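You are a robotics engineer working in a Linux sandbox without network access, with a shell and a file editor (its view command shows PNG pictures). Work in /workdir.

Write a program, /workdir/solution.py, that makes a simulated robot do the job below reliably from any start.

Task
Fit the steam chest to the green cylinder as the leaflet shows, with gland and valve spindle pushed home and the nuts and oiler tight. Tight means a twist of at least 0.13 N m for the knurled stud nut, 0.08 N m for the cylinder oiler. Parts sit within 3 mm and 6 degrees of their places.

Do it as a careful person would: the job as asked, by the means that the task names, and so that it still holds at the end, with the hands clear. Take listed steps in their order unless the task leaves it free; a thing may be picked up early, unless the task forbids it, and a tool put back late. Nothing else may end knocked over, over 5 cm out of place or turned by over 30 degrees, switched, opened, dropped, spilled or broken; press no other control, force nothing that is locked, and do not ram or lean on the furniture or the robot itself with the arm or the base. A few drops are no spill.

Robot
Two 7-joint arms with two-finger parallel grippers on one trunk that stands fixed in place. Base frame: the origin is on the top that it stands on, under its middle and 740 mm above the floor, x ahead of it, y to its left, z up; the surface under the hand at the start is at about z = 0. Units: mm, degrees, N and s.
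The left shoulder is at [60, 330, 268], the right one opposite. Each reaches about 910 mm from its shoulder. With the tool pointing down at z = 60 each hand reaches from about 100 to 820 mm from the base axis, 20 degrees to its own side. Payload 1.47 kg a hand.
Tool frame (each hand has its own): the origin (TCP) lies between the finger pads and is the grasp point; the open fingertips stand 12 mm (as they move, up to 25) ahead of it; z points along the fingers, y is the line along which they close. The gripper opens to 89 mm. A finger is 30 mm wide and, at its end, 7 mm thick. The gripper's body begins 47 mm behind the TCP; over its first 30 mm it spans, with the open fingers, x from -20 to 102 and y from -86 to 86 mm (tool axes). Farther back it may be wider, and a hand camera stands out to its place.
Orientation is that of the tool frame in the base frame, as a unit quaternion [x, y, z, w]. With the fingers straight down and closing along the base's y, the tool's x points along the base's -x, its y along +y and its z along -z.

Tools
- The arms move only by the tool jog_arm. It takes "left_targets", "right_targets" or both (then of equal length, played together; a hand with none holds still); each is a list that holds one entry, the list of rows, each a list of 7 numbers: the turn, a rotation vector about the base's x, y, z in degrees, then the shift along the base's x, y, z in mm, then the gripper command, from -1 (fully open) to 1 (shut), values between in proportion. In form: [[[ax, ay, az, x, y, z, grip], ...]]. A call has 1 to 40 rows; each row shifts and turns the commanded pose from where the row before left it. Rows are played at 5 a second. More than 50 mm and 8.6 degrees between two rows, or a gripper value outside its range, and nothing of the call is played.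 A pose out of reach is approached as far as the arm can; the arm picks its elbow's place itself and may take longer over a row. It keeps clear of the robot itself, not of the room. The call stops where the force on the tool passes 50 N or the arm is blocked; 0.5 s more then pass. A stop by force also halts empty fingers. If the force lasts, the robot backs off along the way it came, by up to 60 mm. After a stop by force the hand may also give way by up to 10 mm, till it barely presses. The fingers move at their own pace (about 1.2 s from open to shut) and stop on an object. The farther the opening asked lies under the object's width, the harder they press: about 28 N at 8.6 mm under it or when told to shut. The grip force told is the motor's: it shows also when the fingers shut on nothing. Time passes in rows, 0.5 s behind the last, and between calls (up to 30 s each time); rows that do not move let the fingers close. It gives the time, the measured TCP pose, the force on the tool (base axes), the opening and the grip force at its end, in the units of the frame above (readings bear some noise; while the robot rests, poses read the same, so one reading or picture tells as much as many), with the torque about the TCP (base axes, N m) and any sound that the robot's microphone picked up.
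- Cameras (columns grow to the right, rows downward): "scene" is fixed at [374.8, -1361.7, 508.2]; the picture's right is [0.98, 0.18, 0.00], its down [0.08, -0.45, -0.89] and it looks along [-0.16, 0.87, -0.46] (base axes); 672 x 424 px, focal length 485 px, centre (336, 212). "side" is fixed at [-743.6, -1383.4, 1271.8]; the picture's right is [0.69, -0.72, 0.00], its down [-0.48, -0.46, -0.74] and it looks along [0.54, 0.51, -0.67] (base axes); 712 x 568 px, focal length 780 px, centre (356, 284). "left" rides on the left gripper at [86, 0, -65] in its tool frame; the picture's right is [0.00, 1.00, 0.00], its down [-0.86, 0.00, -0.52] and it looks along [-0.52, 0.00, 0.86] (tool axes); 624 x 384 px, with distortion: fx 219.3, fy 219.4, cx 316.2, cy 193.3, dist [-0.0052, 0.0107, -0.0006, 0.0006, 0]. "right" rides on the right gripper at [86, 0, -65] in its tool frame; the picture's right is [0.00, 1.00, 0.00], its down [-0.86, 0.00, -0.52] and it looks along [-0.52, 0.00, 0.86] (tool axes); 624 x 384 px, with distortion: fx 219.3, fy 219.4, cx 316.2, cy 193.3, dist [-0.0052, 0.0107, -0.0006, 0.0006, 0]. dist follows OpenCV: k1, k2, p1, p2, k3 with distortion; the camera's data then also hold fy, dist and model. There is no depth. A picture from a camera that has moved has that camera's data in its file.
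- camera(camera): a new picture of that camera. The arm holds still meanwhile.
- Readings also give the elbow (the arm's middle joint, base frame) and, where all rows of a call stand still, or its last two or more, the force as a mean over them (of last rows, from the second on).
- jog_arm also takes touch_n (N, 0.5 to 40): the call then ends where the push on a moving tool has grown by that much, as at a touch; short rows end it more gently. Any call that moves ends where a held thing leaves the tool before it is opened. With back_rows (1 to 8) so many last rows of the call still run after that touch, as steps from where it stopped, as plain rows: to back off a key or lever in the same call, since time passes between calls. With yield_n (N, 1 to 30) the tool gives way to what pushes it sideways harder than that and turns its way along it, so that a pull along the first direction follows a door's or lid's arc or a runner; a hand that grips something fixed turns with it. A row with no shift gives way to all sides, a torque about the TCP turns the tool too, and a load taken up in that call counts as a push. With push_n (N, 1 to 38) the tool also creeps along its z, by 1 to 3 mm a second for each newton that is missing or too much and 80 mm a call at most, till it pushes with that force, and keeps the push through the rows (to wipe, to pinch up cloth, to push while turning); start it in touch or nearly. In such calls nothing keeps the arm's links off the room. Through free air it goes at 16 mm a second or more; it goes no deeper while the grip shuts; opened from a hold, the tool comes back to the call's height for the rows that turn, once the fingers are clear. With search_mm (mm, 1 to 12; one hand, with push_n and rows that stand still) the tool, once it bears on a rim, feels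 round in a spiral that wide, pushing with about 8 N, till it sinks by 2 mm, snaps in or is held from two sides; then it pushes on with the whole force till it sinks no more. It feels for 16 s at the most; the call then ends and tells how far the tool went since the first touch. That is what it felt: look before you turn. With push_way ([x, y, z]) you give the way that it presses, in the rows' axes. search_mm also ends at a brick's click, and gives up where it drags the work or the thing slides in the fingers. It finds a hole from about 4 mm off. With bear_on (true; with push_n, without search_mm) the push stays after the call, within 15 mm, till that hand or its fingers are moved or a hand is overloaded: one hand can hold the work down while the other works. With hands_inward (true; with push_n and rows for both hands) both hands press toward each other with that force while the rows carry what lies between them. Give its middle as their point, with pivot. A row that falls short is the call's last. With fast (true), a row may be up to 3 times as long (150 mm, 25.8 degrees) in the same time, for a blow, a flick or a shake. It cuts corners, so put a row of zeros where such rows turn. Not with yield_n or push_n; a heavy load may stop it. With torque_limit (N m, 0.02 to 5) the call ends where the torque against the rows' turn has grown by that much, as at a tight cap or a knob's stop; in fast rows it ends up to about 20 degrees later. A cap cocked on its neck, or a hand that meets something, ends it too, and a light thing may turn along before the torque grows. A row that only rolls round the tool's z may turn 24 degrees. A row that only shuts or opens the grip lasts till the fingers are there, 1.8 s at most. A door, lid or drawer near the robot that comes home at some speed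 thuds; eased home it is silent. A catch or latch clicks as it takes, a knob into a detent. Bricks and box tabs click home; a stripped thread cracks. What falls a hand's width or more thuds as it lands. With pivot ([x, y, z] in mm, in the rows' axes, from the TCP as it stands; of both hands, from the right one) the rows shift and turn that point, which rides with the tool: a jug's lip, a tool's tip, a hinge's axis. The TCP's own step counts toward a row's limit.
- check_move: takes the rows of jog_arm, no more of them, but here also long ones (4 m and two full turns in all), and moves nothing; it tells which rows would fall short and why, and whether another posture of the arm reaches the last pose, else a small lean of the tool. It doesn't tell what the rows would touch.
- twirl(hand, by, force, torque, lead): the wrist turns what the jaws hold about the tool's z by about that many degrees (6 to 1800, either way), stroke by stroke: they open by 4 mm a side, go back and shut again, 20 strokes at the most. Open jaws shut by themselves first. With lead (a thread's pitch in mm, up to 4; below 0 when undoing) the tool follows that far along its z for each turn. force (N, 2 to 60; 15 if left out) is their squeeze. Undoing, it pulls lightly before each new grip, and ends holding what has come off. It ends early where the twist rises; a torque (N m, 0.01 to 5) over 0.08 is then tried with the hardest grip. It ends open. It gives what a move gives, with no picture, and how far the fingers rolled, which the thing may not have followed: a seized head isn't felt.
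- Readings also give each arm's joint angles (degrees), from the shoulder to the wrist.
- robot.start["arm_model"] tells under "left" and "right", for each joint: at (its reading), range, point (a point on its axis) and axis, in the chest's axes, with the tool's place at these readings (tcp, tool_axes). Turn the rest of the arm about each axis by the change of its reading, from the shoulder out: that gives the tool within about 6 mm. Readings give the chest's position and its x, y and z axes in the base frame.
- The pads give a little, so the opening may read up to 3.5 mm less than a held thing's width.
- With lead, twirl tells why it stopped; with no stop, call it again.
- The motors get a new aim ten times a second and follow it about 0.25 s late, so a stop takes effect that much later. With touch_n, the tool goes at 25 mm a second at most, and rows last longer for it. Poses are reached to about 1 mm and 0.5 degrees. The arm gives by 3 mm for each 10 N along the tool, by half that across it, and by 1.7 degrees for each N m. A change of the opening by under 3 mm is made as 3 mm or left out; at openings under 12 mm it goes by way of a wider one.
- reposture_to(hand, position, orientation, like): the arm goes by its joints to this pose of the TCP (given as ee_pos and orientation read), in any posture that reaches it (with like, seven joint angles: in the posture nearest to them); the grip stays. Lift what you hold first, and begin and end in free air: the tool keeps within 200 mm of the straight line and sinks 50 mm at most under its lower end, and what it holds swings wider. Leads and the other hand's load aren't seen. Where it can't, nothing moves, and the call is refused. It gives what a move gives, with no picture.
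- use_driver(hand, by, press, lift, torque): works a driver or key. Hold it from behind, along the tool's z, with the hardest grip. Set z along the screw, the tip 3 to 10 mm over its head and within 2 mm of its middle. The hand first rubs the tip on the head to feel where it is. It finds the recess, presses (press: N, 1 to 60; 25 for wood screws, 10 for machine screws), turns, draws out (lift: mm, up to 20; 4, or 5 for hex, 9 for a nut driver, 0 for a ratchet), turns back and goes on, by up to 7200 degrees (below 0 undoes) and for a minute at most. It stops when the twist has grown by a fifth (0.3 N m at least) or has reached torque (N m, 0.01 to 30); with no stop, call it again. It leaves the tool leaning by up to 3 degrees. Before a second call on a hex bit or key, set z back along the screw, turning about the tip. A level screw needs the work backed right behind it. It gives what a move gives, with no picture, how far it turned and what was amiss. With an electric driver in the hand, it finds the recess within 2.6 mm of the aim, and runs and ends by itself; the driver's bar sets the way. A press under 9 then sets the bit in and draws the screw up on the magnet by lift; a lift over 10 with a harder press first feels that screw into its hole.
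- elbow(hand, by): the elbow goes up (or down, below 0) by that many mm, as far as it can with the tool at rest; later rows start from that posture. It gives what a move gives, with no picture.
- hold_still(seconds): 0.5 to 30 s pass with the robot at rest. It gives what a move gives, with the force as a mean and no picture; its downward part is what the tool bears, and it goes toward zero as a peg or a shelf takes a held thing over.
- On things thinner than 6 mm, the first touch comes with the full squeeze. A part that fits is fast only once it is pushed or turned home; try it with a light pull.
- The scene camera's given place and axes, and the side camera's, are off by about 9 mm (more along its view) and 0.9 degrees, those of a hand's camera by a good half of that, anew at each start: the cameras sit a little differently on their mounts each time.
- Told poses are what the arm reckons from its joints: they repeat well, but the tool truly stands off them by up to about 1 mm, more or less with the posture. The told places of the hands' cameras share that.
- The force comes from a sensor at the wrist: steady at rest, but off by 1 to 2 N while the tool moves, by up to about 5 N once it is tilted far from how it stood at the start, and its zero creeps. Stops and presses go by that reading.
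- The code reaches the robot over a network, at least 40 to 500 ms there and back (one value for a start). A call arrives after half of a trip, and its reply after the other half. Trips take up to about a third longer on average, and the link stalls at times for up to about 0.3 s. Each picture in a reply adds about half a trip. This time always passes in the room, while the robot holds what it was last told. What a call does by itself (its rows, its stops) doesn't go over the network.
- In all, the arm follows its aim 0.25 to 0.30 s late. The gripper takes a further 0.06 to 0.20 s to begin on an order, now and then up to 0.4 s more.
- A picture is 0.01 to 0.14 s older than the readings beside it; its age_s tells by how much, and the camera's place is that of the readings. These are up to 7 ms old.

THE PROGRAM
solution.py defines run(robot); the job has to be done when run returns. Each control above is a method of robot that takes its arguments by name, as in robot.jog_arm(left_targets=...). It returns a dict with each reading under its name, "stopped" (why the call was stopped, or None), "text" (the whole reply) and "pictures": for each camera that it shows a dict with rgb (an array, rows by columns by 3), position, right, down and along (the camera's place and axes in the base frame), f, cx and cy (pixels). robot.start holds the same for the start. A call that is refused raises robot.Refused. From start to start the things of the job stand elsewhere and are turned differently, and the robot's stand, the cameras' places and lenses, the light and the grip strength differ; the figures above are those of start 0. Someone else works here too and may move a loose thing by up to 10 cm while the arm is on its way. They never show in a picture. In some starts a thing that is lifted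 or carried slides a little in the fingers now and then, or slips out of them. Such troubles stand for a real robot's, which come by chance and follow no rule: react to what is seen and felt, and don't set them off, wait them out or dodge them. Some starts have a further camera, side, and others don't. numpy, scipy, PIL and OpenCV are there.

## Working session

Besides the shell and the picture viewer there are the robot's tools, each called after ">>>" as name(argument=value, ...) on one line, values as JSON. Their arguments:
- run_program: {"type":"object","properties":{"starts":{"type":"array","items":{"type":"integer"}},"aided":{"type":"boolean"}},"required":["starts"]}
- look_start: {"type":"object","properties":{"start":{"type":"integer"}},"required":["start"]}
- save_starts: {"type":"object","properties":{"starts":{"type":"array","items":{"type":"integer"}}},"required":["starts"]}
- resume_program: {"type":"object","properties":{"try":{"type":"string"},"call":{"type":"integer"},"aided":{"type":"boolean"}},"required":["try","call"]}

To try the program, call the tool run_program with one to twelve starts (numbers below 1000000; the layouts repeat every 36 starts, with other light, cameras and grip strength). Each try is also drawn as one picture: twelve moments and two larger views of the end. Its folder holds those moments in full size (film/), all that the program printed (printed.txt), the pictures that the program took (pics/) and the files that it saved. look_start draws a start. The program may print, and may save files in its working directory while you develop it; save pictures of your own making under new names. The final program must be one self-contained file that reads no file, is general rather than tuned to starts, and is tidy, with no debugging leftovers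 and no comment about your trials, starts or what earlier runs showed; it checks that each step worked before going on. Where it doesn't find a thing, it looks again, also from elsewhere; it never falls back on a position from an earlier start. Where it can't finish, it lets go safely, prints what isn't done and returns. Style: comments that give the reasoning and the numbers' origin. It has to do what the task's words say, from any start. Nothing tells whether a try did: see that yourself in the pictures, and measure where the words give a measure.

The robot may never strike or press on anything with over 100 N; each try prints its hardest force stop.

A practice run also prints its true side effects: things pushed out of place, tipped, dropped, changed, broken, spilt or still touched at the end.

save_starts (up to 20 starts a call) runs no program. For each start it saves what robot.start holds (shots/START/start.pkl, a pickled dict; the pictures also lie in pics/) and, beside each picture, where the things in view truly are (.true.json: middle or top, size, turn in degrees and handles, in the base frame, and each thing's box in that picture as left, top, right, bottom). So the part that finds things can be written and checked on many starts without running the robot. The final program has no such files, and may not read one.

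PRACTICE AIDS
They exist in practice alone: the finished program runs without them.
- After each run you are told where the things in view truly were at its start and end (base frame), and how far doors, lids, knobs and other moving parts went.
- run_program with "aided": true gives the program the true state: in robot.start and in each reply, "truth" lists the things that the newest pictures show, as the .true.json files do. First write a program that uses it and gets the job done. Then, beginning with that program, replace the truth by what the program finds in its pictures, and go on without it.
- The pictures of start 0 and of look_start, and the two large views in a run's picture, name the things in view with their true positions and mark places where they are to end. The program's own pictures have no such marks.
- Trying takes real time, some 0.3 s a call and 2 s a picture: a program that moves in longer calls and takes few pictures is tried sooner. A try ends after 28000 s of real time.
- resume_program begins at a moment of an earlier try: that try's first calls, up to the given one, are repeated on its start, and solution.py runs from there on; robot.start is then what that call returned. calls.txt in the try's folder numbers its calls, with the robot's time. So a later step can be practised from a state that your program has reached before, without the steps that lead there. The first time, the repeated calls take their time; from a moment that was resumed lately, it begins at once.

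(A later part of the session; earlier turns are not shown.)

```bash
cd /workdir && cat src/g_steps.py; cat dev/run.py dev/shim.py dev/lib.py dev/b.sh dev/L dev/ed.py
```

```text
# ------------------------------------------------------------------------------------------
# The assembly
# ------------------------------------------------------------------------------------------
def any_yaw(place, step):
    return [pose(place, yaw) for yaw in range(0, 360, step)]


def any_roll(place):
    return [pose(place, roll=roll) for roll in range(0, 360, 60)]


# A step of the leaflet, in the cylinder's frame. The part goes to one of its seats along way,
# from lead mm before it, where it is still 4 to 6 mm clear. It counts as fitted within slack of
# its seat. One that is screwed on is turned until it takes the twist.
Step = collections.namedtuple("Step", "name kind seats way lead slack twist")
STEPS = [
    Step("the first gasket", "gasket", any_yaw(78 * Z, 180), -Z, 56, (2, 2, 1.5), 0),
    # The chest's window leaves the valve 1 mm on either side.
    Step("the slide valve", "valve", any_yaw(78 * Z, 180), -Z, 8, (1.3, 0.8, 1.3), 0),
    Step("the chest", "chest", [pose(80 * Z)], -Z, 54, (2, 2, 1.5), 0),
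    Step("the gland", "gland", any_roll((48, 0, 93)), -X, 18, (1.5, 2.5, 2.5), 0),
    Step("the valve spindle", "spindle", any_roll((62, 0, 93)), -X, 110, (1.5, 2.5, 2.5), 0),
    Step("the second gasket", "gasket", any_yaw(106 * Z, 180), -Z, 28, (2, 2, 2), 0),
    Step("the cover", "cover", any_yaw(108 * Z, 180), -Z, 26, (2, 2, 2), 0),
    *(Step(f"nut {number}", "nut", any_yaw(stud + 116 * Z, 30), -Z, 18, (2.5, 2.5, 2), 0.16)
      for number, stud in enumerate(STUDS, 1)),
    Step("the oiler", "oiler", any_yaw(124 * Z, 30), -Z, 13, (2.5, 2.5, 2), 0.11),
]


class Job(Bench):
    def measure_assembly(self, view, fresh=None):
        """Fit the cylinder and the parts on it, within their play; a fresh one may be farther
        off. The cylinder stands loose, so it is searched for if it is not where it was."""
        cylinder, others = self.cylinder, self.assembly() + self.loose()
        others += [view.arm.holding] * bool(view.arm.holding)
        spreads = {cylinder: [1.5, 1.5, 0.7, 0.1, 0.1, 0.7]}
        for part in self.assembly()[1:]:
            spreads[part] = [2, 2, 1, 2, 2, 2] if part is fresh else [0.3, 0.3, 0.1, 0.1, 0.1, 0.3]
        level = pose(cylinder.pose[:3, 3], heading(cylinder.pose[:, 0])) @ inv(cylinder.pose)
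        for thing in spreads:
            thing.pose = level @ thing.pose
        fit_edges([view], spreads, others)
        note("assembly", ps(self.cylinder.pose), [round(view.support(t, others), 2) for t in self.assembly()])

    def look_at_seat(self, arm, seat, grip, then=()):
        """A picture with the seat under the camera and any load out of the line of sight. The
        hand is turned as it is for fitting, so that the arm's errors are much the same."""
        at = self.cylinder.pose @ seat
        tool = rigid((at @ grip)[:3, :3], at[:3, 3]) @ pose((-45, 0, -80))
        self.go(arm, self.clear_of_ground(arm, tool), then)
        return arm.look()

    def tool_before(self, arm, step, seat, distance):
        """Where the tool is when its load is that far from its seat."""
        return self.cylinder.pose @ pose(-distance * step.way) @ seat @ inv(arm.in_hand)

    def distance_left(self, arm, step, seat):
        return float((seat - inv(self.cylinder.pose) @ arm.tool @ arm.in_hand)[:3, 3] @ step.way)

    def take_aim(self, arm, step, seat):
        """Carry the load to the start of its way, measuring it and the assembly as it nears."""
        view = self.look_at_seat(arm, seat, inv(arm.in_hand), [
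            self.tool_before(arm, step, seat, distance) for distance in (step.lead, 0)])
        for again in (step.way[2] == 0, False):     # a level way starts far from that view
            self.measure_load(view)
            self.measure_assembly(view)
            start = self.tool_before(arm, step, seat, step.lead)
            arm.move(moved(start, max(arm.aim[2, 3] - start[2, 3], 0) * Z), step=20)
            arm.way_out = start
            if not arm.move(start, step=5, touch_n=5):
                arm.true_up(start)
            if not again:
                break
            view = arm.look()

    def slide_in(self, arm, step, seat, stop):
        """Advance the load at 6 mm a second until it bears, or is stop mm from its seat. The
        play on the studs is 0.7 mm and the arm is no truer than that, so a part often catches;
        from there on it is steered by feel alone. Returns whether it got there."""
        way, zero = self.cylinder.pose[:3, :3] @ step.way, arm.wrench
        left, catches = self.distance_left(arm, step, seat), 0
        for _ in range(12):
            before = left
            arm.shift((left - (stop or -2)) * way, step=1.2, touch_n=3, touching=True)
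            arm.relax(zero, way)
            left = self.distance_left(arm, step, seat)
            note("slide", step.kind, round(left, 1), (arm.wrench - zero).ravel())
            catches = catches + 1 if left > before - 1 else 1
            # The distance is good to 2 mm or so; in doubt, a part is there if it goes no farther.
            arrived = left < stop + (1.8 if catches == 1 else 3.5)
            if arrived or catches > 4:
                break
            # Before it has entered, a part may be farther off than its play.
            arm.wiggle(way, 1.4 + 0.4 * (catches - 1) * (left > step.lead - 8))
            arm.relax(zero, way)
        if arrived and step.way[2] == 0:
            # Push it home, with half of the force that would shift the cylinder. Then ease
            # off, or it would spring back when let go.
            arm.press([arm.aim] * 6, 6, way)
            arm.shift(0.3 * min((arm.force - zero[0]) @ way, 0) * way, touching=True)
            note("eased", round(self.distance_left(arm, step, seat), 1), (arm.wrench - zero).ravel())
        return arrived

    def insert(self, plan, step, seat):
        """Bring the held part to its seat, or to the start of its thread, 5 mm above that."""
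        arm = plan.arm
        for _ in range(3):
            if arm.way_out is None:
                self.take_aim(arm, step, seat)
            if self.slide_in(arm, step, seat, 5 if step.twist else plan.lift):
                return
            self.withdraw(arm)
        raise Setback(f"the {step.kind} catches on its way in")

    def withdraw(self, arm):
        way = unit((arm.way_out - arm.aim)[:3, 3])
        arm.move(arm.way_out, step=3, touch_n=10, touching=True)
        arm.way_out = None

    def inspect(self, plan, part, step, seat):
        """Find a part that has been let go at its seat or on the way there. Returns its offset
        from the seat, or None if it is not there."""
        arm = plan.arm
        arm.opening = FULL_OPENING
        view = self.look_at_seat(arm, seat, plan.grip)
        part.seat, part.pose = seat, self.cylinder.pose @ seat
        self.measure_assembly(view, part)
        shift, degrees = difference(seat, inv(self.cylinder.pose) @ part.pose)
        note("seated", part.kind, shift, degrees, round(view.support(part, self.assembly()), 2),
             round(likeness(view, part, view.unhidden()), 2), ps(self.cylinder.pose))
        return shift

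    def screw_down(self, plan, step, seat):
        pass

    def fit(self, step):
        plan, seat = self.fetch(step.kind, step.seats, screwed=step.twist > 0)
        arm, part = plan.arm, plan.arm.holding
        for _ in range(4):
            self.insert(plan, step, seat)
            if step.twist:
                self.screw_down(plan, step, seat)
            part.pose, released = arm.tool @ arm.in_hand, arm.tool
            self.let_go(arm)
            offset = self.inspect(plan, part, step, seat)
            if (np.abs(offset) < step.slack).all():
                return
            # The part now shows where the middle between the pads really is.
            aside = np.clip((inv(part.pose @ plan.grip) @ released)[1, 3], -2, 2)
            plan = plan._replace(grip=plan.grip @ pose(aside * Y))
            part.seat, arm.opening = None, plan.opening
            self.go(arm, moved(part.pose @ plan.grip, HOVER * Z))
            self.grasp(plan, part)
            arm.way_out = self.tool_before(arm, step, seat, step.lead)
            again = self.tool_before(arm, step, seat, max(-offset @ step.way, 0) + 3)
            arm.move(again @ pose(), step=1, angle=1, touch_n=8, touching=True)
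            arm.shift(1.5 * step.way @ self.cylinder.pose[:3, :3].T, touching=True)
            arm.true_up(again)
        raise Setback(f"the {step.kind} does not stay in its place")
import traceback, base64
SPY=None
def note(*a):
    SPY.note('   #',*a)
def dump(job,k,spy):
    ix={id(t):i for i,t in enumerate(job.parts)}
    st=dict(k=k,cyl=job.cylinder.pose,parts=[(t.kind,t.pose,t.seat) for t in job.parts],stands=[(ix.get(id(p)),s.kind,s.pose) for p,s in job.stands.items()],heights=job.heights[::5,::5].astype(np.uint8),bore=job.bore_known,
      arms=[{n:getattr(a,n) for n in ('told_mount','mount_error','mat_colour','aim','landings','opening','parked','shoulder','roll_sign')} for a in job.arms])
    pickle.dump(st,open('s%02d_%d.pkl'%(k,spy.n),'wb'))
def restore(robot,st):
    job=Job.__new__(Job); job.arms=[]
    for side,d in zip(('left','right'),st['arms']):
        a=Arm.__new__(Arm); a.__dict__.update(d); a.robot=robot; a.side=side; a.holding=a.in_hand=a.way_out=a.taken_from=None; a.calibrated=True; job.arms.append(a)
    r=robot.hold_still(seconds=.5)
    for a in job.arms: a.reply=r
    job.left,job.right=job.arms; job.columns=[Thing("column", pose(foot * (1, 1, 0))) for foot in (job.left.shoulder, job.right.shoulder, ORIGIN)]
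    job.cylinder=Thing('cylinder',st['cyl']); job.parts=[]
    for k,p,s in st['parts']: t=Thing(k,p); t.seat=s; job.parts.append(t)
    job.stands={(job.parts[i] if i is not None else n):Thing(k,p) for n,(i,k,p) in enumerate(st['stands'])}; job.heights=np.kron(st['heights'],np.ones((5,5))).astype(np.float32); job.bore_known=st['bore']
    return job
def run(robot):
    global SPY
    SPY=spy=Spy(robot); first=0
    if STATE:
        import zlib; st=pickle.loads(zlib.decompress(base64.b64decode(STATE))); job=restore(spy,st); first=st['k']
    else: job=Job(spy)
    spy.arms={a.side:a for a in job.arms}; spy.job=job
    try:
        for k,(name,f,*args) in list(enumerate(job.steps() if hasattr(job,'steps') else [('set up',job.set_up)]+[(s.name,job.fit,s) for s in STEPS]))[first:LAST]:
            if k: dump(job,k,spy)
            spy.note('=====',k,name,'cpu %.0f real %.0f'%(_time.process_time(),_time.time()-spy.t0))
            for attempt in range(3):
                try: f(*args); break
                except Setback as e:
                    print(k,name,':',e,spy.n); note('SETBACK',e)
                    if attempt==2: raise
                    try: job.recover(e)
                    except Setback as e2: print(' recover:',e2); note('SETBACK2',e2)
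        for a in job.arms: job.park(a)
        print('done',round(spy.clock),'s; real',round(_time.time()-spy.t0),'cpu',round(_time.process_time()))
    except Exception as e:
        spy.note(traceback.format_exc()); print('FAIL',k,name,repr(e),round(spy.clock))


# ---- dev shim ----
import pickle, time as _time, os as _os
np.set_printoptions(precision=2, suppress=True, linewidth=170)
def ps(m): return np.r_[m[:3,3],Rotation.from_matrix(m[:3,:3]).as_euler('ZYX',degrees=True)]
def tp(m): return np.r_[m[:3,3],attitude(m)]
KIND={'green cylinder':'cylinder','copper gasket':'gasket','slide valve':'valve','steam chest':'chest','brass gland':'gland','valve spindle':'spindle','chest cover':'cover','knurled stud nut':'nut','cylinder oiler':'oiler'}
def from_truth(t):
    k=KIND.get(t['name'])
    if not k: return None
    R=pose(yaw=t['yaw'])
    if k=='oiler' and t['tilt']>45: R=pose(yaw=t['yaw']+180,pitch=86)
    mid=SHAPES[k].middle if k!='cylinder' else np.array([19,0,65])
    R[:3,3]=np.array(t['centre'])-R[:3,:3]@mid
    return Thing(k,R)
class Spy:
    def __init__(s,r):
        s.r=r; s.start=r.start; s.Refused=r.Refused; s.n=0; s.log=open('log.txt','w'); s.truth=r.start.get('truth',[]); s.clock=0; s.t0=_time.time(); s.arms={}; s.npic=0; s.job=None
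    def note(s,*a): print(*a,file=s.log,flush=True)
    def __getattr__(s,name):
        f=getattr(s.r,name)
        def call(**k):
            s.n+=1
            try: r=f(**k)
            except s.Refused as e:
                s.note(s.n,name,'REFUSED',e); raise
            s.clock=r.get('clock',s.clock)
            if r.get('truth'): s.truth=r['truth']
            h=k.get('hand') or k.get('camera') or ('left' if 'left_targets' in k else 'right')
            o={a:(np.round(b,2).tolist() if not isinstance(b,(str,bool)) else b) for a,b in k.items() if 'targets' not in a and a not in('hand','camera')}
            if name=='camera':
                a=s.arms.get(h); s.npic+=1
                d={'picture':r['pictures'][h],'truth':r.get('truth'),'side':h}
                if a: d.update(width=a.width,told_mount=a.told_mount,mount_error=a.mount_error,holding=a.holding and a.holding.kind,in_hand=a.in_hand)
                j=getattr(s,'job',None)
                if j and j.cylinder: d['things']=[(t.kind,t.pose,t.seat) for t in [j.cylinder]+j.parts]
                ok,png=cv2.imencode('.png',d['picture']['rgb']); d['picture']=dict(d['picture'],rgb=png)
                pickle.dump(d,open('v%04d.pkl'%s.n,'wb')); s.note(s.n,'camera',h)
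            elif name=='check_move': s.note(s.n,'check',h,len(k[h+'_targets'][0]),r['text'][:170].replace('\n',' '))
            elif h+'_ee_pos' in r:
                m=rigid(Rotation.from_quat(r[h+'_orientation']).as_matrix(),r[h+'_ee_pos']); a=s.arms.get(h)
                ex=[l for l in r['text'].split('\n') if not l.startswith(('left','right','chest','clock','stopped','stops so','joints allow'))]
                s.note(s.n,'%.0fs'%s.clock,name[:5],h[0],len(k[h+'_targets'][0]) if h+'_targets' in k else '',o or '',tp(m).round(1),'e',(m[:3,3]-a.aim[:3,3]).round(1) if a else '','F',r[h+'_force'],'T',r[h+'_wrist_torque'],'w',r[h+'_width'],'J7',r[h+'_joint angles'][6],(r['stopped'] or '')[:100],ex or '')
            return r
        return call
import glob,pickle,sys,os,json,time
src=''.join(open(f).read() for f in sorted(glob.glob('/workdir/src/*.py')))
open('/tmp/prog.py','w').write(src)
exec(compile(src,'/tmp/prog.py','exec'))
np.set_printoptions(precision=2,suppress=True,linewidth=170)
MOUNT=rigid(Rotation.from_matrix(np.array([[0,1,0],[-.857,0,-.515],[-.515,0,.857]]).T).as_matrix(),[86,0,-65])
class FakeArm:
    def __init__(s,side='right',width=89): s.side=side; s.width=width; s.told_mount=MOUNT; s.mount_error=np.eye(4); s.mat_colour=np.array([-0.25,0,4.4])
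def ypr(m):
    return Rotation.from_matrix(m[:3,:3]).as_euler('ZYX',degrees=True)
def ps(m): return np.r_[m[:3,3],ypr(m)]
def overlay(v,things,k=4,pad=10,others=(),wire=False,box=None,txt=None):
    U=[];W=[]
    for t in things:
        P,T=v.visible_edges(t,list(things)+list(others)); U.append(v.pixels(apply(t.pose,P))); W.append(v.pixels(apply(t.pose,t.shape.corners)))
    u=np.vstack(U); w=np.vstack(W)
    a=np.clip(w.min(0).astype(int)-pad,0,v.size-8); b=np.clip(w.max(0).astype(int)+pad,a+8,v.size)
    if box is not None: a=np.array(box[:2]); b=np.array(box[2:])
    if k is None: k=max(1,min(8,int(min(470/(b-a)[0],470/(b-a)[1])*4)/4))
    im=cv2.resize(v.rgb[a[1]:b[1],a[0]:b[0],::-1],None,fx=k,fy=k,interpolation=cv2.INTER_CUBIC)
    if wire:
        for t in things:
            for c,C,_ in t.shape.solids:
                h=cv2.convexHull((((v.pixels(apply(t.pose,C))-a+.5)*k-.5)*16).astype(np.int32)); cv2.polylines(im,[h],True,(0,255,255),1,16,4)
    for p in (u-a+.5)*k-.5: cv2.circle(im,(int(p[0]*16),int(p[1]*16)),20,(0,0,255),-1,16,4)
    if txt: cv2.putText(im,txt,(3,14),0,.45,(255,255,255),1,16)
    return im
def grid(ims,nc,fn='/workdir/dev/m.png'):
    h=max(i.shape[0] for i in ims); w=max(i.shape[1] for i in ims)
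    nr=-(-len(ims)//nc); M=np.zeros((nr*h,nc*w,3),np.uint8)
    for k,i in enumerate(ims): M[k//nc*h:k//nc*h+i.shape[0],k%nc*w:k%nc*w+i.shape[1]]=i
    cv2.imwrite(fn,M)
KIND={'green cylinder':'cylinder','copper gasket':'gasket','slide valve':'valve','steam chest':'chest','brass gland':'gland','valve spindle':'spindle','chest cover':'cover','knurled stud nut':'nut','cylinder oiler':'oiler'}
def from_truth(t):
    k=KIND.get(t['name'])
    if not k: return None
    R=pose(yaw=t['yaw'])
    if k=='oiler' and t['tilt']>45: R=pose(yaw=t['yaw']+180,pitch=86)
    mid=SHAPES[k].middle if k!='cylinder' else np.array([19,0,65])
    R[:3,3]=np.array(t['centre'])-R[:3,:3]@mid
    return Thing(k,R)
def load(run,cal=True):
    A={'left':FakeArm('left'),'right':FakeArm('right')}; V=[]
    for f in sorted(glob.glob(f'/workdir/runs/{run}/v*.pkl')):
        d=pickle.load(open(f,'rb')); a=A[d['side']]; a.width=d.get('width',89); a.told_mount=d.get('told_mount',MOUNT)
        if 'mount_error' in d: a.mount_error=d['mount_error']
        p=dict(d['picture']); p['rgb']=cv2.imdecode(p['rgb'],1); v=View(p,a); v.d=d; v.n=int(f[-8:-4]); v.truth=[x for x in map(from_truth,d['truth'] or []) if x]; v.run=run; V.append(v)
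    f=f'/workdir/runs/{run}/cal.pkl'
    if cal and os.path.exists(f):
        for h,m in pickle.load(open(f,'rb')).items(): A[h].mount_error=m
    return V,A
def world(V):
    o={}
    for v in V:
        for t in v.truth: o[(t.kind,tuple(t.centre.round()))]=t
    return list(o.values())
def note(*a): print('  #',*a)
def jobat(v):
    """a Job as it was when the picture was taken"""
    d=v.d; j=Job.__new__(Job); a=v.arm; a.mount_error=d['mount_error']; a.width=d['width']; a.in_hand=d['in_hand']; a.holding=None
    j.arms=[a]; j.parts=[]; j.stands={}; j.heights=None; j.columns=[]; j.bore_known=False
    for k,p,s in d['things']:
        t=Thing(k,p); t.seat=s
        if k=='cylinder': j.cylinder=t
        else: j.parts.append(t)
    if d['holding']: a.holding=min([t for t in j.parts if t.kind==d['holding']],key=lambda t:norm(t.centre-v.tool[:3,3]))
    return j
def getv(run,n):
    return [v for v in load(run)[0] if v.n==n][0]
#!/bin/bash
# b.sh [last step] [state file]
cd /workdir
{ cat src/*.py dev/shim.py $X; echo "LAST=${1:-99}"; if [ -n "$2" ]; then python -c "
import zlib,base64,sys; print('STATE=',base64.b64encode(zlib.compress(open('$2','rb').read())))"; else echo "STATE=None"; fi; cat dev/run.py; } > solution.py
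python -c "import ast;ast.parse(open('solution.py').read())" && wc -l solution.py
#!/bin/bash
# L run from-pattern [width] : log from a step on, without checks
awk -v p="===== $2 " 'index($0,p)==1{f=1} f' /workdir/runs/$1/log.txt | grep -v "every row is in reach" | sed 's/the force on the tool changed by as much as was asked.*/TOUCH/; s/ (\(left\|right\) hand)//; s/jog_a //; s/, /,/g; s/  */ /g' | cut -c1-${3:-200}
def sub(f,a,b,n=1):
    f='/workdir/src/'+f; s=open(f).read(); assert a in s,(f,a); open(f,'w').write(s.replace(a,b,n))
def between(f,a,b,new):
    f='/workdir/src/'+f; s=open(f).read(); i=s.index(a); j=s.index(b,i) if b else len(s); open(f,'w').write(s[:i]+new+s[j:])
A,B,C,D,E,F,G='a_shapes.py b_edges.py c_find.py d_motion.py e_plan.py f_job.py g_steps.py'.split()
```

```bash
cd /workdir && ls runs | tail -30 | tr '\n' ' '; echo; cat dev/x3.py; cat dev/w1.py dev/w2.py dev/w3.py; ls runs/044*56* | tr '\n' ' ' | cut -c1-1500
```

```text
035_start59 035_start98 036_start1 036_start13 036_start5 036_start8 037_start1 037_start13 037_start20 037_start5 038_start1 038_start13 038_start20 038_start5 038_start8 039_start13 039_start8 040_start8 041_start8 042_start1 042_start20 042_start5 042_start8 043_start8 044_start1 044_start37 044_start41 044_start44 044_start5 044_start56 
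def screw_down(self, plan, step, seat):
    arm=plan.arm; part=arm.holding; n=sum(p.kind=='nut' for p in self.assembly()); ih=arm.in_hand
    def left(): return float((seat - inv(self.cylinder.pose) @ arm.tool @ ih)[:3, 3] @ step.way)
    def tw(): return float(-(arm.wrench[1]-T0)@arm.tool[:3,2])
    arm.holding=None; arm.grip(plan.width+8); F0,T0=arm.wrench; turned=0; t0=arm.reply['clock']
    if n in (1,3):
        for _ in range(3):
            r=arm.robot.twirl(hand=arm.side,by=1200,force=20,torque=step.twist,lead=0.8); arm.reply=r; arm.aim=arm.tool
            note('TWIRL',round(left(),1),[l for l in r['text'].split('\n') if not l.startswith(('left','right','chest','clock'))])
            if 'twist' in r['text'] and 'rose' in r['text']: break
        note('took',arm.reply['clock']-t0)
        return
    for stroke in range(12):
        arm.move(*arm.rolled(-160 - arm.roll), angle=24); arm.grip(0); log=[(arm.force-F0).round(1).tolist()]
        arm.relax(np.array([F0,T0]),-Z,False)
        if left()>0.5: arm.shift(-0.7*Z,touching=True)
        for goal in ((-80,0,80,160) if n==0 else (160,)):
            b=arm.roll
            if step.kind=='oiler': stopped=arm.move(*[arm.aim@pose(yaw=a) for a in np.linspace(0,goal-arm.roll,41)[1:]],angle=24,torque_limit=0.06,touching=True)
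            else: stopped=arm.move(*arm.rolled(goal-arm.roll),angle=24,torque_limit=0.08,touching=True)
            turned+=arm.roll-b; log.append(((arm.force-F0).round(1).tolist(),round(tw(),3)))
            if stopped: break
        note('stroke',round(turned),round(left(),1),arm.width,log,(stopped or '')[:50])
        if stopped:
            log=[]
            for _ in range(12):
                if tw()>step.twist or arm.roll>168: break
                b=arm.roll; arm.move(*arm.rolled(3),touching=True); turned+=arm.roll-b; log.append((round(float(turned),1),round(tw(),3)))
            note('tight',log)
            if tw()>step.twist: break
        arm.grip(plan.width+8)
    note('took',arm.reply['clock']-t0)
Job.screw_down=screw_down
import pickle,glob,sys
for run in sys.argv[1:]:
    f=sorted(glob.glob(f'/workdir/runs/{run}/v*.pkl'))[-1]
    d=pickle.load(open(f,'rb'))
    for t in d['truth']: print(t)
# true places of the fitted things, whenever they change
import pickle,glob,sys,re
for run in sys.argv[1:]:
    steps={}
    last=None
    for l in open(f'/workdir/runs/{run}/log.txt'):
        m=re.match(r'===== (\d+)',l)
        if m: last=int(m[1])
        m=re.match(r'(\d+) camera',l)
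        if m: steps[int(m[1])]=last
    prev={}; out=[]
    for f in sorted(glob.glob(f'/workdir/runs/{run}/v*.pkl')):
        d=pickle.load(open(f,'rb')); n=int(f[-8:-4]); T=d['truth'] or []
        c=[t for t in T if t['name']=='green cylinder']
        if not c: continue
        c=c[0]; o=(c['centre'][0],c['centre'][1]+20)
        for t in T:
            k=t['name'].split()[-1]
            if k in('valve','gland','spindle','cylinder') and (k=='cylinder' or abs(t['centre'][0]-o[0])<6 and 85<t['centre'][2]<97):
                p=tuple(t['centre'][:2]) if k=='cylinder' else (t['centre'][0]-o[0],t['centre'][1]-o[1])
                if prev.get(k)!=p: out.append(f"s{steps.get(n)}/{n} {k[:3]}({p[0]:.0f},{p[1]:.0f})")
                prev[k]=p
    print(run,' '.join(out))
exec(open('/workdir/dev/lib.py').read())
ims=[]
for run,n in (('044_start41',98),('044_start41',130),('044_start44',131),('044_start41',89)):
    v=getv(run,n); j=jobat(v); a=v.arm
    j.measure_assembly(v)
    T=[t for t in v.truth if t.kind=='valve'][0]; C=[t for t in v.truth if t.kind=='cylinder'][0]
    T.pose=j.cylinder.pose@inv(C.pose)@T.pose
    if a.holding: j.measure_load(v); print(ps(a.holding.pose),ps(T.pose)); T=a.holding
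    ims.append(overlay(v,[T],k=None,txt=str(n),pad=14))
grid(ims,2)
calls.txt film film.png log.txt pics printed.txt s01_48.pkl s02_76.pkl s03_102.pkl s04_131.pkl s05_164.pkl s06_238.pkl s07_267.pkl s08_297.pkl s09_475.pkl s10_505.pkl s11_667.pkl s12_695.pkl solution.py v0005.pkl v0008.pkl v0011.pkl v0016.pkl v0019.pkl v0022.pkl v0025.pkl v0028.pkl v0031.pkl v0034.pkl v0039.pkl v0042.pkl v0045.pkl v0048.pkl v0051.pkl v0060.pkl v0076.pkl v0079.pkl v0088.pkl v0102.pkl v0105.pkl v0108.pkl v0117.pkl v0131.pkl v0136.pkl v0145.pkl v0148.pkl v0164.pkl v0168.pkl v0177.pkl v0183.pkl v0203.pkl v0220.pkl v0238.pkl v0243.pkl v0252.pkl v0267.pkl v0270.pkl v0279.pkl v0297.pkl v0300.pkl v0309.pkl v0475.pkl v0478.pkl v0487.pkl v0505.pkl v0510.pkl v0519.pkl v0667.pkl v0670.pkl v0679.pkl v0695.pkl v0698.pkl v0707.pkl v0715.pkl v0724.pkl v0765.pkl 
```

```bash
cd /workdir && dev/L 044_start56 11 230 | head -90
```

```text
===== 11 nut 4 cpu 58 real 1551
669 1104s r 10 [ 439.1 -174.4 83.7 112.8 0.1 0.2] e [ 0.5 -0.2 0.7] F [0.2,0.2,0.6] T [-0.03,0.03,0.02] w 31.6 J7 91.0 
670 camera right
672 1106s r 1 [ 438.7 -174.5 83.7 107.1 0.1 0.2] e [ 0.6 -0.2 0.7] F [0.6,0.0,0.1] T [-0.01,0.08,0.01] w 31.6 J7 96.7 
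673 1110s r 14 {'touch_n': 6} [ 438. -174. 29. 106.8 0. 0.3] e [-0.1 0.3 1. ] F [0.2,0.2,0.4] T [-0.03,0.03,0.02] w 31.6 J7 102.8 
674 1111s r 1 [ 438.1 -174.1 29.2 106.9 0.1 -0.1] e [-0. 0.2 1. ] F [0.0,-0.1,0.8] T [-0.01,-0.01,0.02] w 17.6 J7 102.9 
675 1112s r 3 [ 437.9 -174.3 36.8 106.9 0.1 -0.1] e [-0.2 -0. 0.6] F [0.3,0.0,0.0] T [0.0,0.04,0.02] w 17.6 J7 101.8 
676 1114s r 3 [ 437.6 -174.2 58.6 106.9 0.1 -0.1] e [-0.5 0.1 0.3] F [0.0,-0.3,0.2] T [0.05,-0.01,0.02] w 17.6 J7 99.3 
678 1116s r 10 [296.1 93. 195.9 119.7 -0.1 -0.1] e [-0.4 -0.5 0.1] F [0.3,0.0,0.1] T [0.0,0.03,0.01] w 17.6 J7 125.0 
679 camera right
 # assembly [297.29 14.8 -0.18 -90.17 0.01 0.1 ] [0.84,0.84,0.0,0.47,0.0,0.93,0.93,0.93,0.0,0.0,0.0]
680 1118s r 3 [319.2 53.2 196.4 119.7 0.6 -0.3] e [ 0.4 -0.8 0.6] F [-0.1,-0.1,0.3] T [0.01,-0.03,0.02] w 17.6 J7 116.1 
681 1120s r 7 {'touch_n': 5} [318.8 53.8 162.7 119.7 0.6 -0.3] e [ 0. -0.2 0.4] F [0.3,0.1,0.4] T [-0.01,0.03,0.02] w 17.6 J7 118.2 
682 1122s r 12 {'touch_n': 3} [318.5 53.7 158.1 119.7 0.6 -0.3] e [-0.3 -0.3 9. ] F [-0.3,0.2,0.2] T [0.03,-0.01,0.02] w 17.6 J7 118.5 stopped in row 7: TOUCH
 # slide nut 13.8 [-0.6 0.1 -0.2 0.04 -0.04 0. ]
683 1128s r 24 {'push_n': 3,'push_way': [0.0,0.0,-1.0]} [318.1 54.1 149.8 119.7 0.4 0.2] e [-0.4 0.4 -8.3] F [-2.7,-1.0,1.7] T [-0.08,0.08,0.0] w 17.6 J7 119.1 
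684 1128s r 1 [318. 54.1 149.8 119.7 0.4 0.2] e [0.1 0.6 0. ] F [-0.8,0.0,0.8] T [-0.08,0.08,0.01] w 17.6 J7 119.1 
685 1129s r 8 {'touch_n': 3} [318. 54. 149.8 119.7 0.4 0.1] e [0.1 0.5 8.8] F [-0.1,0.2,0.9] T [-0.05,0.06,0.0] w 17.6 J7 119.1 stopped in row 2: TOUCH
 # slide nut 5.5 [-0.4 0.1 0.5 -0.04 0.03 -0.02]
686 1131s r 1 [318. 54. 149.7 119.7 0.4 0.1] e [ 0. 0. -0.1] F [-0.1,0.2,0.4] T [-0.03,-0.02,0.02] w 26.0 J7 119.2 
687 1200s twirl r {'by': 1200,'force': 20,'torque': 0.16,'lead': 0.8} [317.9 54.3 146.7 89.9 1.1 -0.1] e [-0.1 0.3 -3.1] F [-0.1,0.1,0.5] T [-0.02,-0.04,0.03] w 28.0 J7 147.5 ['fingers rolled: 1110.0','strokes: 7']
 # TWIRL 2.4 ['fingers rolled: 1110.0','strokes: 7']
688 1259s twirl r {'by': 1200,'force': 20,'torque': 0.16,'lead': 0.8} [317.8 53.9 144.7 89.6 0.2 -0.4] e [-0.1 -0.4 -2. ] F [-0.1,-0.1,0.4] T [0.02,-0.05,0.02] w 28.0 J7 148.5 ['fingers rolled: 900.0','strokes: 6']
 # TWIRL 0.4 ['fingers rolled: 900.0','strokes: 6']
689 1291s twirl r {'by': 1200,'force': 20,'torque': 0.16,'lead': 0.8} [318. 54. 143.3 141.7 0.2 -0.4] e [ 0.2 0.1 -1.4] F [0.0,0.0,0.5] T [0.0,-0.01,0.03] w 28.0 J7 96.3 the twist at the wrist rose to the torque asked for ['finger
 # TWIRL -1.0 ['fingers rolled: 133.0','strokes: 4','stopped: the twist at the wrist rose to the torque asked for']
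 # took 160.30000000000018
690 1292s r 1 [318. 54. 143.2 141.7 0.2 -0.4] e [ 0. 0. -0.1] F [0.1,0.0,0.5] T [-0.01,0.0,0.03] w 40.0 J7 96.3 
691 1293s r 3 [318. 54. 153.2 141.6 0.2 -0.4] e [ 0. 0. -0.1] F [0.0,-0.1,0.5] T [0.0,-0.02,0.02] w 40.0 J7 95.9 
692 1295s r 3 [317.7 53.5 188.4 141.6 0.2 -0.4] e [-0.3 -0.5 0.2] F [0.1,0.0,0.2] T [0.0,-0.01,0.02] w 40.0 J7 94.7 
694 1296s r 3 [296. 93.6 196. 120.1 -0.2 0.1] e [-0.2 -0.1 0.2] F [0.1,-0.1,0.2] T [0.03,0.0,0.02] w 88.4 J7 122.9 
695 camera right
 # assembly [297.47 14.68 0.16 -90.25 -0. 0.06] [0.79,0.82,0.0,0.95,0.0,0.95,0.93,0.97,0.0,1.0,0.0,0.0]
 # seated nut [ 0.21 -0.39 -0.21] [0.04 0.36 0. ] 1.0 0.82 [297.47 14.68 0.16 -90.25 -0. 0.06]
===== 12 the oiler cpu 61 real 1845
697 1305s r 7 [388.3 -63. 85.8 119.1 30.1 -0.1] e [ 0. 0. -0.2] F [-0.1,0.1,0.1] T [-0.01,-0.01,0.03] w 39.6 J7 55.1 
698 camera right
700 1309s r 1 [388.6 -63. 85.9 119.1 30.1 -0.1] e [ 0.4 0.6 -0.1] F [-0.1,0.1,0.2] T [-0.02,-0.03,0.03] w 39.6 J7 55.2 
701 1313s r 14 {'touch_n': 6} [388.7 -63.4 31.7 119.1 30.1 -0.1] e [0.5 0.2 0.7] F [0.2,-0.2,0.5] T [-0.01,-0.01,0.03] w 39.6 J7 48.4 
702 1314s r 1 [388.7 -63.4 31.7 119.1 30.1 -0.1] e [0.4 0.1 0.6] F [0.4,0.0,0.6] T [-0.02,0.01,0.04] w 25.6 J7 48.4 
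703 1315s r 3 [389. -63. 39.3 119.1 30.1 -0.1] e [0.7 0.5 0.2] F [0.0,-0.2,-0.6] T [0.0,-0.01,0.01] w 25.6 J7 49.5 
704 1316s r 3 [388.9 -63.7 61.3 119. 30. -0.1] e [ 0.4 -0.3 0.1] F [-0.1,-0.1,-0.3] T [-0.04,-0.05,0.02] w 25.6 J7 52.3 
706 1324s r 28 [ 389.4 -299.9 58.4 -120. -55.9 -0.1] e [-1.5 1.2 -0.1] F [0.1,0.1,-0.8] T [-0.04,-0.01,0.02] w 25.6 J7 -159.1 
707 camera right
708 1326s r 6 {'touch_n': 6} [ 390.4 -299.3 33.1 -119.5 -55.5 0.6] e [-1.1 1.2 -0.4] F [0.1,0.0,-0.7] T [-0.05,0.01,0.04] w 25.6 J7 -164.3 
709 1328s r 7 {'touch_n': 2} [ 390.6 -299.7 29.1 -119.5 -55.5 0.6] e [-0.9 0.8 2.6] F [0.2,0.1,0.5] T [-0.04,0.02,0.05] w 25.6 J7 -165.1 stopped in row 7: TOUCH
710 1330s r 1 [ 390.6 -299.7 29. -119.7 -55.2 0.3] e [ 0. 0. -0.1] F [-0.1,0.2,0.7] T [-0.09,0.01,0.0] w 37.6 J7 -164.7 
711 1331s r 3 [ 390.4 -300.1 38.8 -119.7 -55.2 0.3] e [-0.2 -0.4 -0.3] F [0.0,0.1,0.4] T [-0.05,-0.01,0.01] w 37.6 J7 -162.9 
712 1332s r 3 [ 390.5 -300.1 74. -119.8 -55.4 0.2] e [0.1 0. 0.2] F [0.1,-0.1,0.2] T [-0.02,0.01,0.04] w 37.6 J7 -154.0 
714 1337s r 21 [ 401.1 -285.1 93.8 149.7 -0.1 -0. ] e [1.1 0.2 0.4] F [0.3,-0.1,0.6] T [0.02,0.03,0.02] w 40.8 J7 36.6 
715 camera right
717 1339s r 1 [ 401.9 -285. 93.8 147.1 -0.1 -0.1] e [ 0.5 -0.2 0.4] F [0.2,-0.1,0.5] T [0.01,0.02,0.02] w 40.8 J7 39.2 
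718 1342s r 14 {'touch_n': 6} [ 401.4 -284.9 38.9 147.2 -0.1 -0. ] e [ 0. -0.1 0.5] F [0.1,0.0,0.6] T [0.01,-0.01,0.02] w 40.8 J7 40.4 
719 1344s r 1 [ 401.6 -284.8 38.9 147.2 -0.1 -0. ] e [0.2 0.1 0.4] F [-0.1,0.1,0.5] T [0.01,-0.01,0.02] w 25.6 J7 40.3 
720 1345s r 3 [ 401.2 -285. 46.7 147.2 -0.1 -0. ] e [-0.2 -0.1 0.2] F [0.0,-0.1,-0.6] T [0.02,-0.02,0.02] w 25.6 J7 40.1 
721 1346s r 3 [ 401.6 -284.8 69.3 147.2 -0.1 -0.1] e [0.3 0.1 0.8] F [0.2,-0.1,-0.5] T [0.01,0.02,0.02] w 25.6 J7 39.6 
723 1352s r 28 [342.6 14.9 204.6 -0.5 0. -0.1] e [0.4 0.4 0.4] F [0.4,0.4,-0.3] T [-0.04,0.03,0.01] w 25.6 J7 -129.5 
724 camera right
 # assembly [297.03 14.68 0.1 -90.37 0.03 -0.08] [0.72,0.81,0.0,0.0,0.0,1.0,0.95,1.0,0.0,0.93,0.4,0.19]
725 1354s r 3 [295.4 14.9 204.6 -0.6 -0.5 -0.1] e [0.2 0.2 0.3] F [0.1,0.2,-0.2] T [-0.02,0.01,0.02] w 25.6 J7 -126.6 
726 1356s r 6 {'touch_n': 5} [295.5 15. 175. -0.6 -0.6 -0.2] e [ 0.3 0.3 -0.8] F [0.1,0.1,-0.3] T [-0.01,0.0,0.02] w 25.6 J7 -126.1 
727 1357s r 1 [295.7 15. 175.4 -0.6 -0.6 -0.1] e [ 0.7 0.5 -0.2] F [0.4,0.0,-0.3] T [0.0,0.05,0.02] w 25.6 J7 -126.1 
728 1358s r 1 [295.6 15. 175.3 -0.6 -0.6 -0.2] e [ 0.9 0.7 -0.3] F [0.3,0.1,-0.3] T [-0.02,0.03,0.03] w 25.6 J7 -126.1 
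729 1358s r 1 [294.7 13.5 175.1 -0.6 -0.6 -0.2] e [ 0.4 -0.6 -0.5] F [0.1,0.2,-0.2] T [-0.02,0.01,0.02] w 25.6 J7 -126.2 
730 1361s r 7 {'touch_n': 3} [295.3 14.2 167.9 -0.6 -0.6 -0.1] e [ 1. 0.1 -0.4] F [1.3,2.2,-1.8] T [0.01,-0.01,0.03] w 25.6 J7 -126.1 stopped in row 7: TOUCH
731 1362s r 1 [295.3 14.3 167.9 -0.6 -0.6 -0.2] e [-0.2 -0.3 0. ] F [0.3,0.1,0.3] T [0.02,0.02,0.03] w 25.6 J7 -126.0 
 # slide oiler 5.1 [ 0.2 -0.1 0.5 0.04 0.01 0.01]
732 1363s r 1 [295.3 14.3 167.8 -0.6 -0.6 -0.2] e [-0.2 -0.3 -0.1] F [0.1,0.0,0.4] T [0.0,-0.01,0.02] w 33.6 J7 -126.0 
733 1364s r 2 [295.4 14.3 167.8 33.8 -0.6 0.4] e [-0.1 -0.3 -0.1] F [0.5,0.2,0.3] T [-0.02,0.06,0.02] w 33.6 J7 -160.4 
734 1365s r 1 [295.4 13.8 167.9 33.6 -0.6 0.3] e [ 0. -0.5 0.1] F [1.6,-2.4,1.2] T [0.0,0.04,0.01] w 25.6 J7 -160.2 
735 1366s r 1 [295.4 13.8 167.9 33.6 -0.6 0.3] e [-0.3 -0. 0.1] F [0.8,-1.0,0.9] T [0.03,0.01,0.02] w 25.6 J7 -160.3 
736 1367s r 1 [295.5 13.8 167.9 33.6 -0.6 0.3] e [-0.2 -0. 0.8] F [0.6,-0.6,0.7] T [0.03,0.01,0.01] w 25.6 J7 -160.3 
737 1377s r 40 {'torque_limit': 0.06} [295.8 13.7 167.2 72.8 -0. 0.3] e [ 0.1 -0.1 0.1] F [2.5,0.8,0.5] T [0.03,-0.11,0.03] w 25.6 J7 158.7 
 # stroke 319 4.4 25.6 [[1.5,-2.4,0.8],([2.4,0.8,0.1],0.01)] 
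738 1378s r 1 [294.9 13.2 167. 73.1 -0.3 0.7] e [-0.8 -0.6 -0.1] F [0.0,0.0,0.3] T [0.0,-0.01,0.02] w 33.6 J7 158.1 
739 1382s r 14 [294.9 14. 166.9 31.3 -0.8 0.2] e [-0.8 0.2 -0.2] F [0.3,-0.1,0.5] T [0.02,0.03,0.02] w 33.6 J7 -157.9 
740 1383s r 1 [295. 13.7 166.8 31.2 -0.8 0.2] e [-0.3 -0.2 -0.2] F [0.9,-1.3,0.7] T [0.01,0.02,0.02] w 25.2 J7 -157.8 
741 1384s r 1 [295. 13.7 166.8 31.2 -0.8 0.2] e [-0.5 0. -0.2] F [0.7,-0.7,0.4] T [0.02,0.03,0.01] w 25.2 J7 -157.9 
742 1385s r 1 [295. 13.7 166.8 31.2 -0.8 0.2] e [-0.5 0. 0.5] F [0.6,-0.3,0.5] T [0.01,0.05,0.01] w 25.2 J7 -157.9 
743 1395s r 40 {'torque_limit': 0.06} [295.7 13.4 166.2 73.4 -0.3 0.4] e [ 0.2 -0.2 -0.1] F [0.3,0.3,0.5] T [-0.01,-0.06,0.01] w 25.2 J7 158.0 
 # stroke 635 3.4 25.2 [[0.8,-1.3,0.3],([0.2,0.3,0.1],-0.01)] 
744 1396s r 1 [295.7 13.4 166.2 73.4 -0.3 0.4] e [ 0.2 -0.2 -0.1] F [0.1,0.4,0.3] T [-0.05,-0.01,0.02] w 33.6 J7 158.0 
745 1400s r 14 [295.3 13.9 166.5 31.2 -0.6 0. ] e [-0.2 0.2 0.2] F [0.1,0.6,0.5] T [-0.07,0.01,0.03] w 33.6 J7 -157.7 
746 1401s r 1 [295.3 13.9 166.5 31.2 -0.6 0.2] e [-0.1 0.2 0.1] F [-0.5,1.6,0.6] T [-0.02,0.02,0.03] w 25.6 J7 -157.8 
747 1402s r 1 [295.3 13.9 166.5 31.2 -0.6 0.2] e [ 0. -0.2 0.1] F [-0.3,0.8,0.7] T [-0.02,0.0,0.04] w 25.6 J7 -157.8 
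748 1403s r 1 [295.3 13.9 166.5 31.2 -0.6 0.2] e [ 0. -0.2 0.8] F [-0.7,-0.3,2.9] T [-0.06,0.03,0.03] w 25.6 J7 -157.8 
749 1411s r 40 {'torque_limit': 0.06} [295.8 13.5 165.8 73.4 -0.4 0.4] e [ 0.5 -0.6 0.1] F [1.5,-2.4,1.7] T [0.02,0.01,0.0] w 25.6 J7 158.3 
 # stroke 951 3.0 25.6 [[-0.6,1.6,0.2],([1.4,-2.4,1.3],-0.02)] 
750 1412s r 1 [295.3 13.8 165.3 73.4 -0.4 0.4] e [ 0. -0.3 -0.4] F [0.4,0.0,0.6] T [0.0,0.03,0.02] w 33.6 J7 158.3 
751 1416s r 14 [295.3 14.1 165.7 32. -0.7 0.2] e [0. 0. 0.] F [0.6,-0.2,0.3] T [0.02,0.07,0.03] w 33.6 J7 -158.7 
```

```bash
cd /workdir && dev/L 044_start56 12 260 | tail -22; grep -h "TWIRL" runs/044_*/log.txt | cut -c1-220; cat runs/044_start56/printed.txt | head -30
```

```text
 # stroke 951 3.0 25.6 [[-0.6,1.6,0.2],([1.4,-2.4,1.3],-0.02)] 
750 1412s r 1 [295.3 13.8 165.3 73.4 -0.4 0.4] e [ 0. -0.3 -0.4] F [0.4,0.0,0.6] T [0.0,0.03,0.02] w 33.6 J7 158.3 
751 1416s r 14 [295.3 14.1 165.7 32. -0.7 0.2] e [0. 0. 0.] F [0.6,-0.2,0.3] T [0.02,0.07,0.03] w 33.6 J7 -158.7 
752 1417s r 1 [295.6 13.9 165.8 31.9 -0.8 0.2] e [ 0.3 -0.2 0.1] F [1.0,-0.8,0.8] T [-0.05,0.02,0.03] w 25.6 J7 -158.6 
753 1418s r 1 [295.6 13.9 165.8 31.9 -0.8 0.2] e [ 0.1 -0. 0.1] F [0.7,-0.2,0.6] T [-0.05,0.03,0.02] w 25.6 J7 -158.6 
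754 1419s r 1 [295.6 13.9 165.8 31.9 -0.8 0.2] e [ 0.1 -0. 0.8] F [-0.2,-0.9,3.0] T [-0.05,0.04,0.02] w 25.6 J7 -158.6 
755 1423s r 40 {'torque_limit': 0.06} [295.6 15. 165.3 -77.3 -0.1 -0.2] e [0.1 1.1 0.3] F [-0.3,1.5,1.0] T [-0.03,-0.04,-0.07] w 25.6 J7 -49.7 stopped in row 15: the torque grew by the amount asked; the commanded pose is now the m 
 # stroke 1060 2.5 25.6 [[0.9,-0.8,0.4],([-0.4,1.5,0.6],-0.09)] stopped in row 15: the torque grew by
756 1423s r 1 [295.7 15. 165.3 -79.4 -0. -0.3] e [0.1 0. 0. ] F [0.3,0.4,0.9] T [0.02,-0.01,0.11] w 25.6 J7 -47.5 
757 1424s r 1 [295.7 15. 165.3 -82.6 -0.3 -0.3] e [0.1 0. 0. ] F [0.3,0.4,0.5] T [-0.03,-0.04,0.12] w 25.6 J7 -44.7 
758 1425s r 1 [295.7 15. 165.3 -85.9 -0.3 -0.3] e [0.1 0. 0. ] F [0.5,0.0,0.3] T [0.01,0.02,0.13] w 25.6 J7 -41.5 
759 1426s r 1 [295.8 15. 165.3 -88.5 -0.3 -0.3] e [0.2 0. 0. ] F [0.5,0.4,0.4] T [-0.05,0.02,0.15] w 25.6 J7 -38.8 
 # tight [(1062.1,0.09),(1064.9,0.1),(1068.1,0.11),(1070.8,0.13)]
 # took 62.90000000000009
760 1427s r 1 [295.8 15. 165.2 -89. -0.3 -0.3] e [ 0.2 0. -0.1] F [0.0,0.3,0.4] T [-0.03,-0.02,0.01] w 37.6 J7 -38.3 
761 1428s r 3 [295.7 14.7 176. -89. -0.3 -0.3] e [ 0.1 -0.3 0.7] F [0.0,-0.1,0.5] T [0.01,-0.01,0.01] w 37.6 J7 -38.6 
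762 1429s r 3 [295.6 14.5 210.8 -89. -0.3 -0.3] e [-0.1 -0.2 -0.2] F [0.5,0.6,0.1] T [-0.09,0.05,0.01] w 37.6 J7 -39.4 
764 1432s r 12 [342.3 14.7 203.9 -0. -0.2 -0.3] e [-0. 0.4 -0.1] F [0.2,0.2,0.6] T [-0.04,0.01,0.02] w 88.4 J7 -130.1 
765 camera right
 # assembly [296.77 14.28 0.22 -90.34 0.02 -0.08] [0.86,0.84,0.0,0.0,0.0,1.0,0.97,0.98,0.73,0.0,0.95,0.33,0.29]
 # seated oiler [0.07 0.73 1.92] [ 1.59 -0.57 -0. ] 0.73 0.9 [296.77 14.28 0.22 -90.34 0.02 -0.08]
767 1440s r 32 [ 160.3 -689.4 300.1 120. -0.1 -0.1] e [0.3 0.6 0.1] F [0.4,0.4,0.4] T [-0.05,0.03,0.01] w 88.4 J7 -8.9 
   # TWIRL 3.2 ['fingers rolled: 1000.0', 'strokes: 7']
   # TWIRL 1.2 ['fingers rolled: 900.0', 'strokes: 6']
   # TWIRL 0.1 ['fingers rolled: 232.0', 'strokes: 5', 'stopped: the twist at the wrist rose to the torque asked for']
   # TWIRL 2.4 ['fingers rolled: 1200.0', 'strokes: 7']
   # TWIRL 0.8 ['fingers rolled: 930.0', 'strokes: 6']
   # TWIRL 0.2 ['fingers rolled: 21.0', 'strokes: 2', 'stopped: the twist at the wrist rose to the torque asked for']
   # TWIRL 3.5 ['fingers rolled: 970.0', 'strokes: 6']
   # TWIRL -0.4 ['fingers rolled: 1060.0', 'strokes: 7']
   # TWIRL -1.7 ['fingers rolled: 183.0', 'strokes: 5', 'stopped: the twist at the wrist rose to the torque asked for']
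   # TWIRL 2.5 ['fingers rolled: 940.0', 'strokes: 6']
   # TWIRL -0.4 ['fingers rolled: 890.0', 'strokes: 6']
   # TWIRL -2.3 ['fingers rolled: 310.0', 'strokes: 5', 'stopped: the twist at the wrist rose to the torque asked for']
   # TWIRL 5.2 ['fingers rolled: 960.0', 'strokes: 6']
   # TWIRL 3.1 ['fingers rolled: 900.0', 'strokes: 6']
   # TWIRL 3.0 ['fingers rolled: 441.0', 'strokes: 8', 'stopped: the twist at the wrist rose to the torque asked for']
   # TWIRL 3.9 ['fingers rolled: 1100.0', 'strokes: 7']
   # TWIRL 1.7 ['fingers rolled: 900.0', 'strokes: 6']
   # TWIRL 1.9 ['fingers rolled: 160.0', 'strokes: 4', 'stopped: the twist at the wrist rose to the torque asked for']
   # TWIRL 2.5 ['fingers rolled: 1100.0', 'strokes: 7']
   # TWIRL -1.7 ['fingers rolled: 1040.0', 'strokes: 9', 'stopped: the twist at the wrist rose to the torque asked for']
   # TWIRL 2.4 ['fingers rolled: 1110.0', 'strokes: 7']
   # TWIRL 0.4 ['fingers rolled: 900.0', 'strokes: 6']
   # TWIRL -1.0 ['fingers rolled: 133.0', 'strokes: 4', 'stopped: the twist at the wrist rose to the torque asked for']
done 1440 s; real 2051 cpu 72
```

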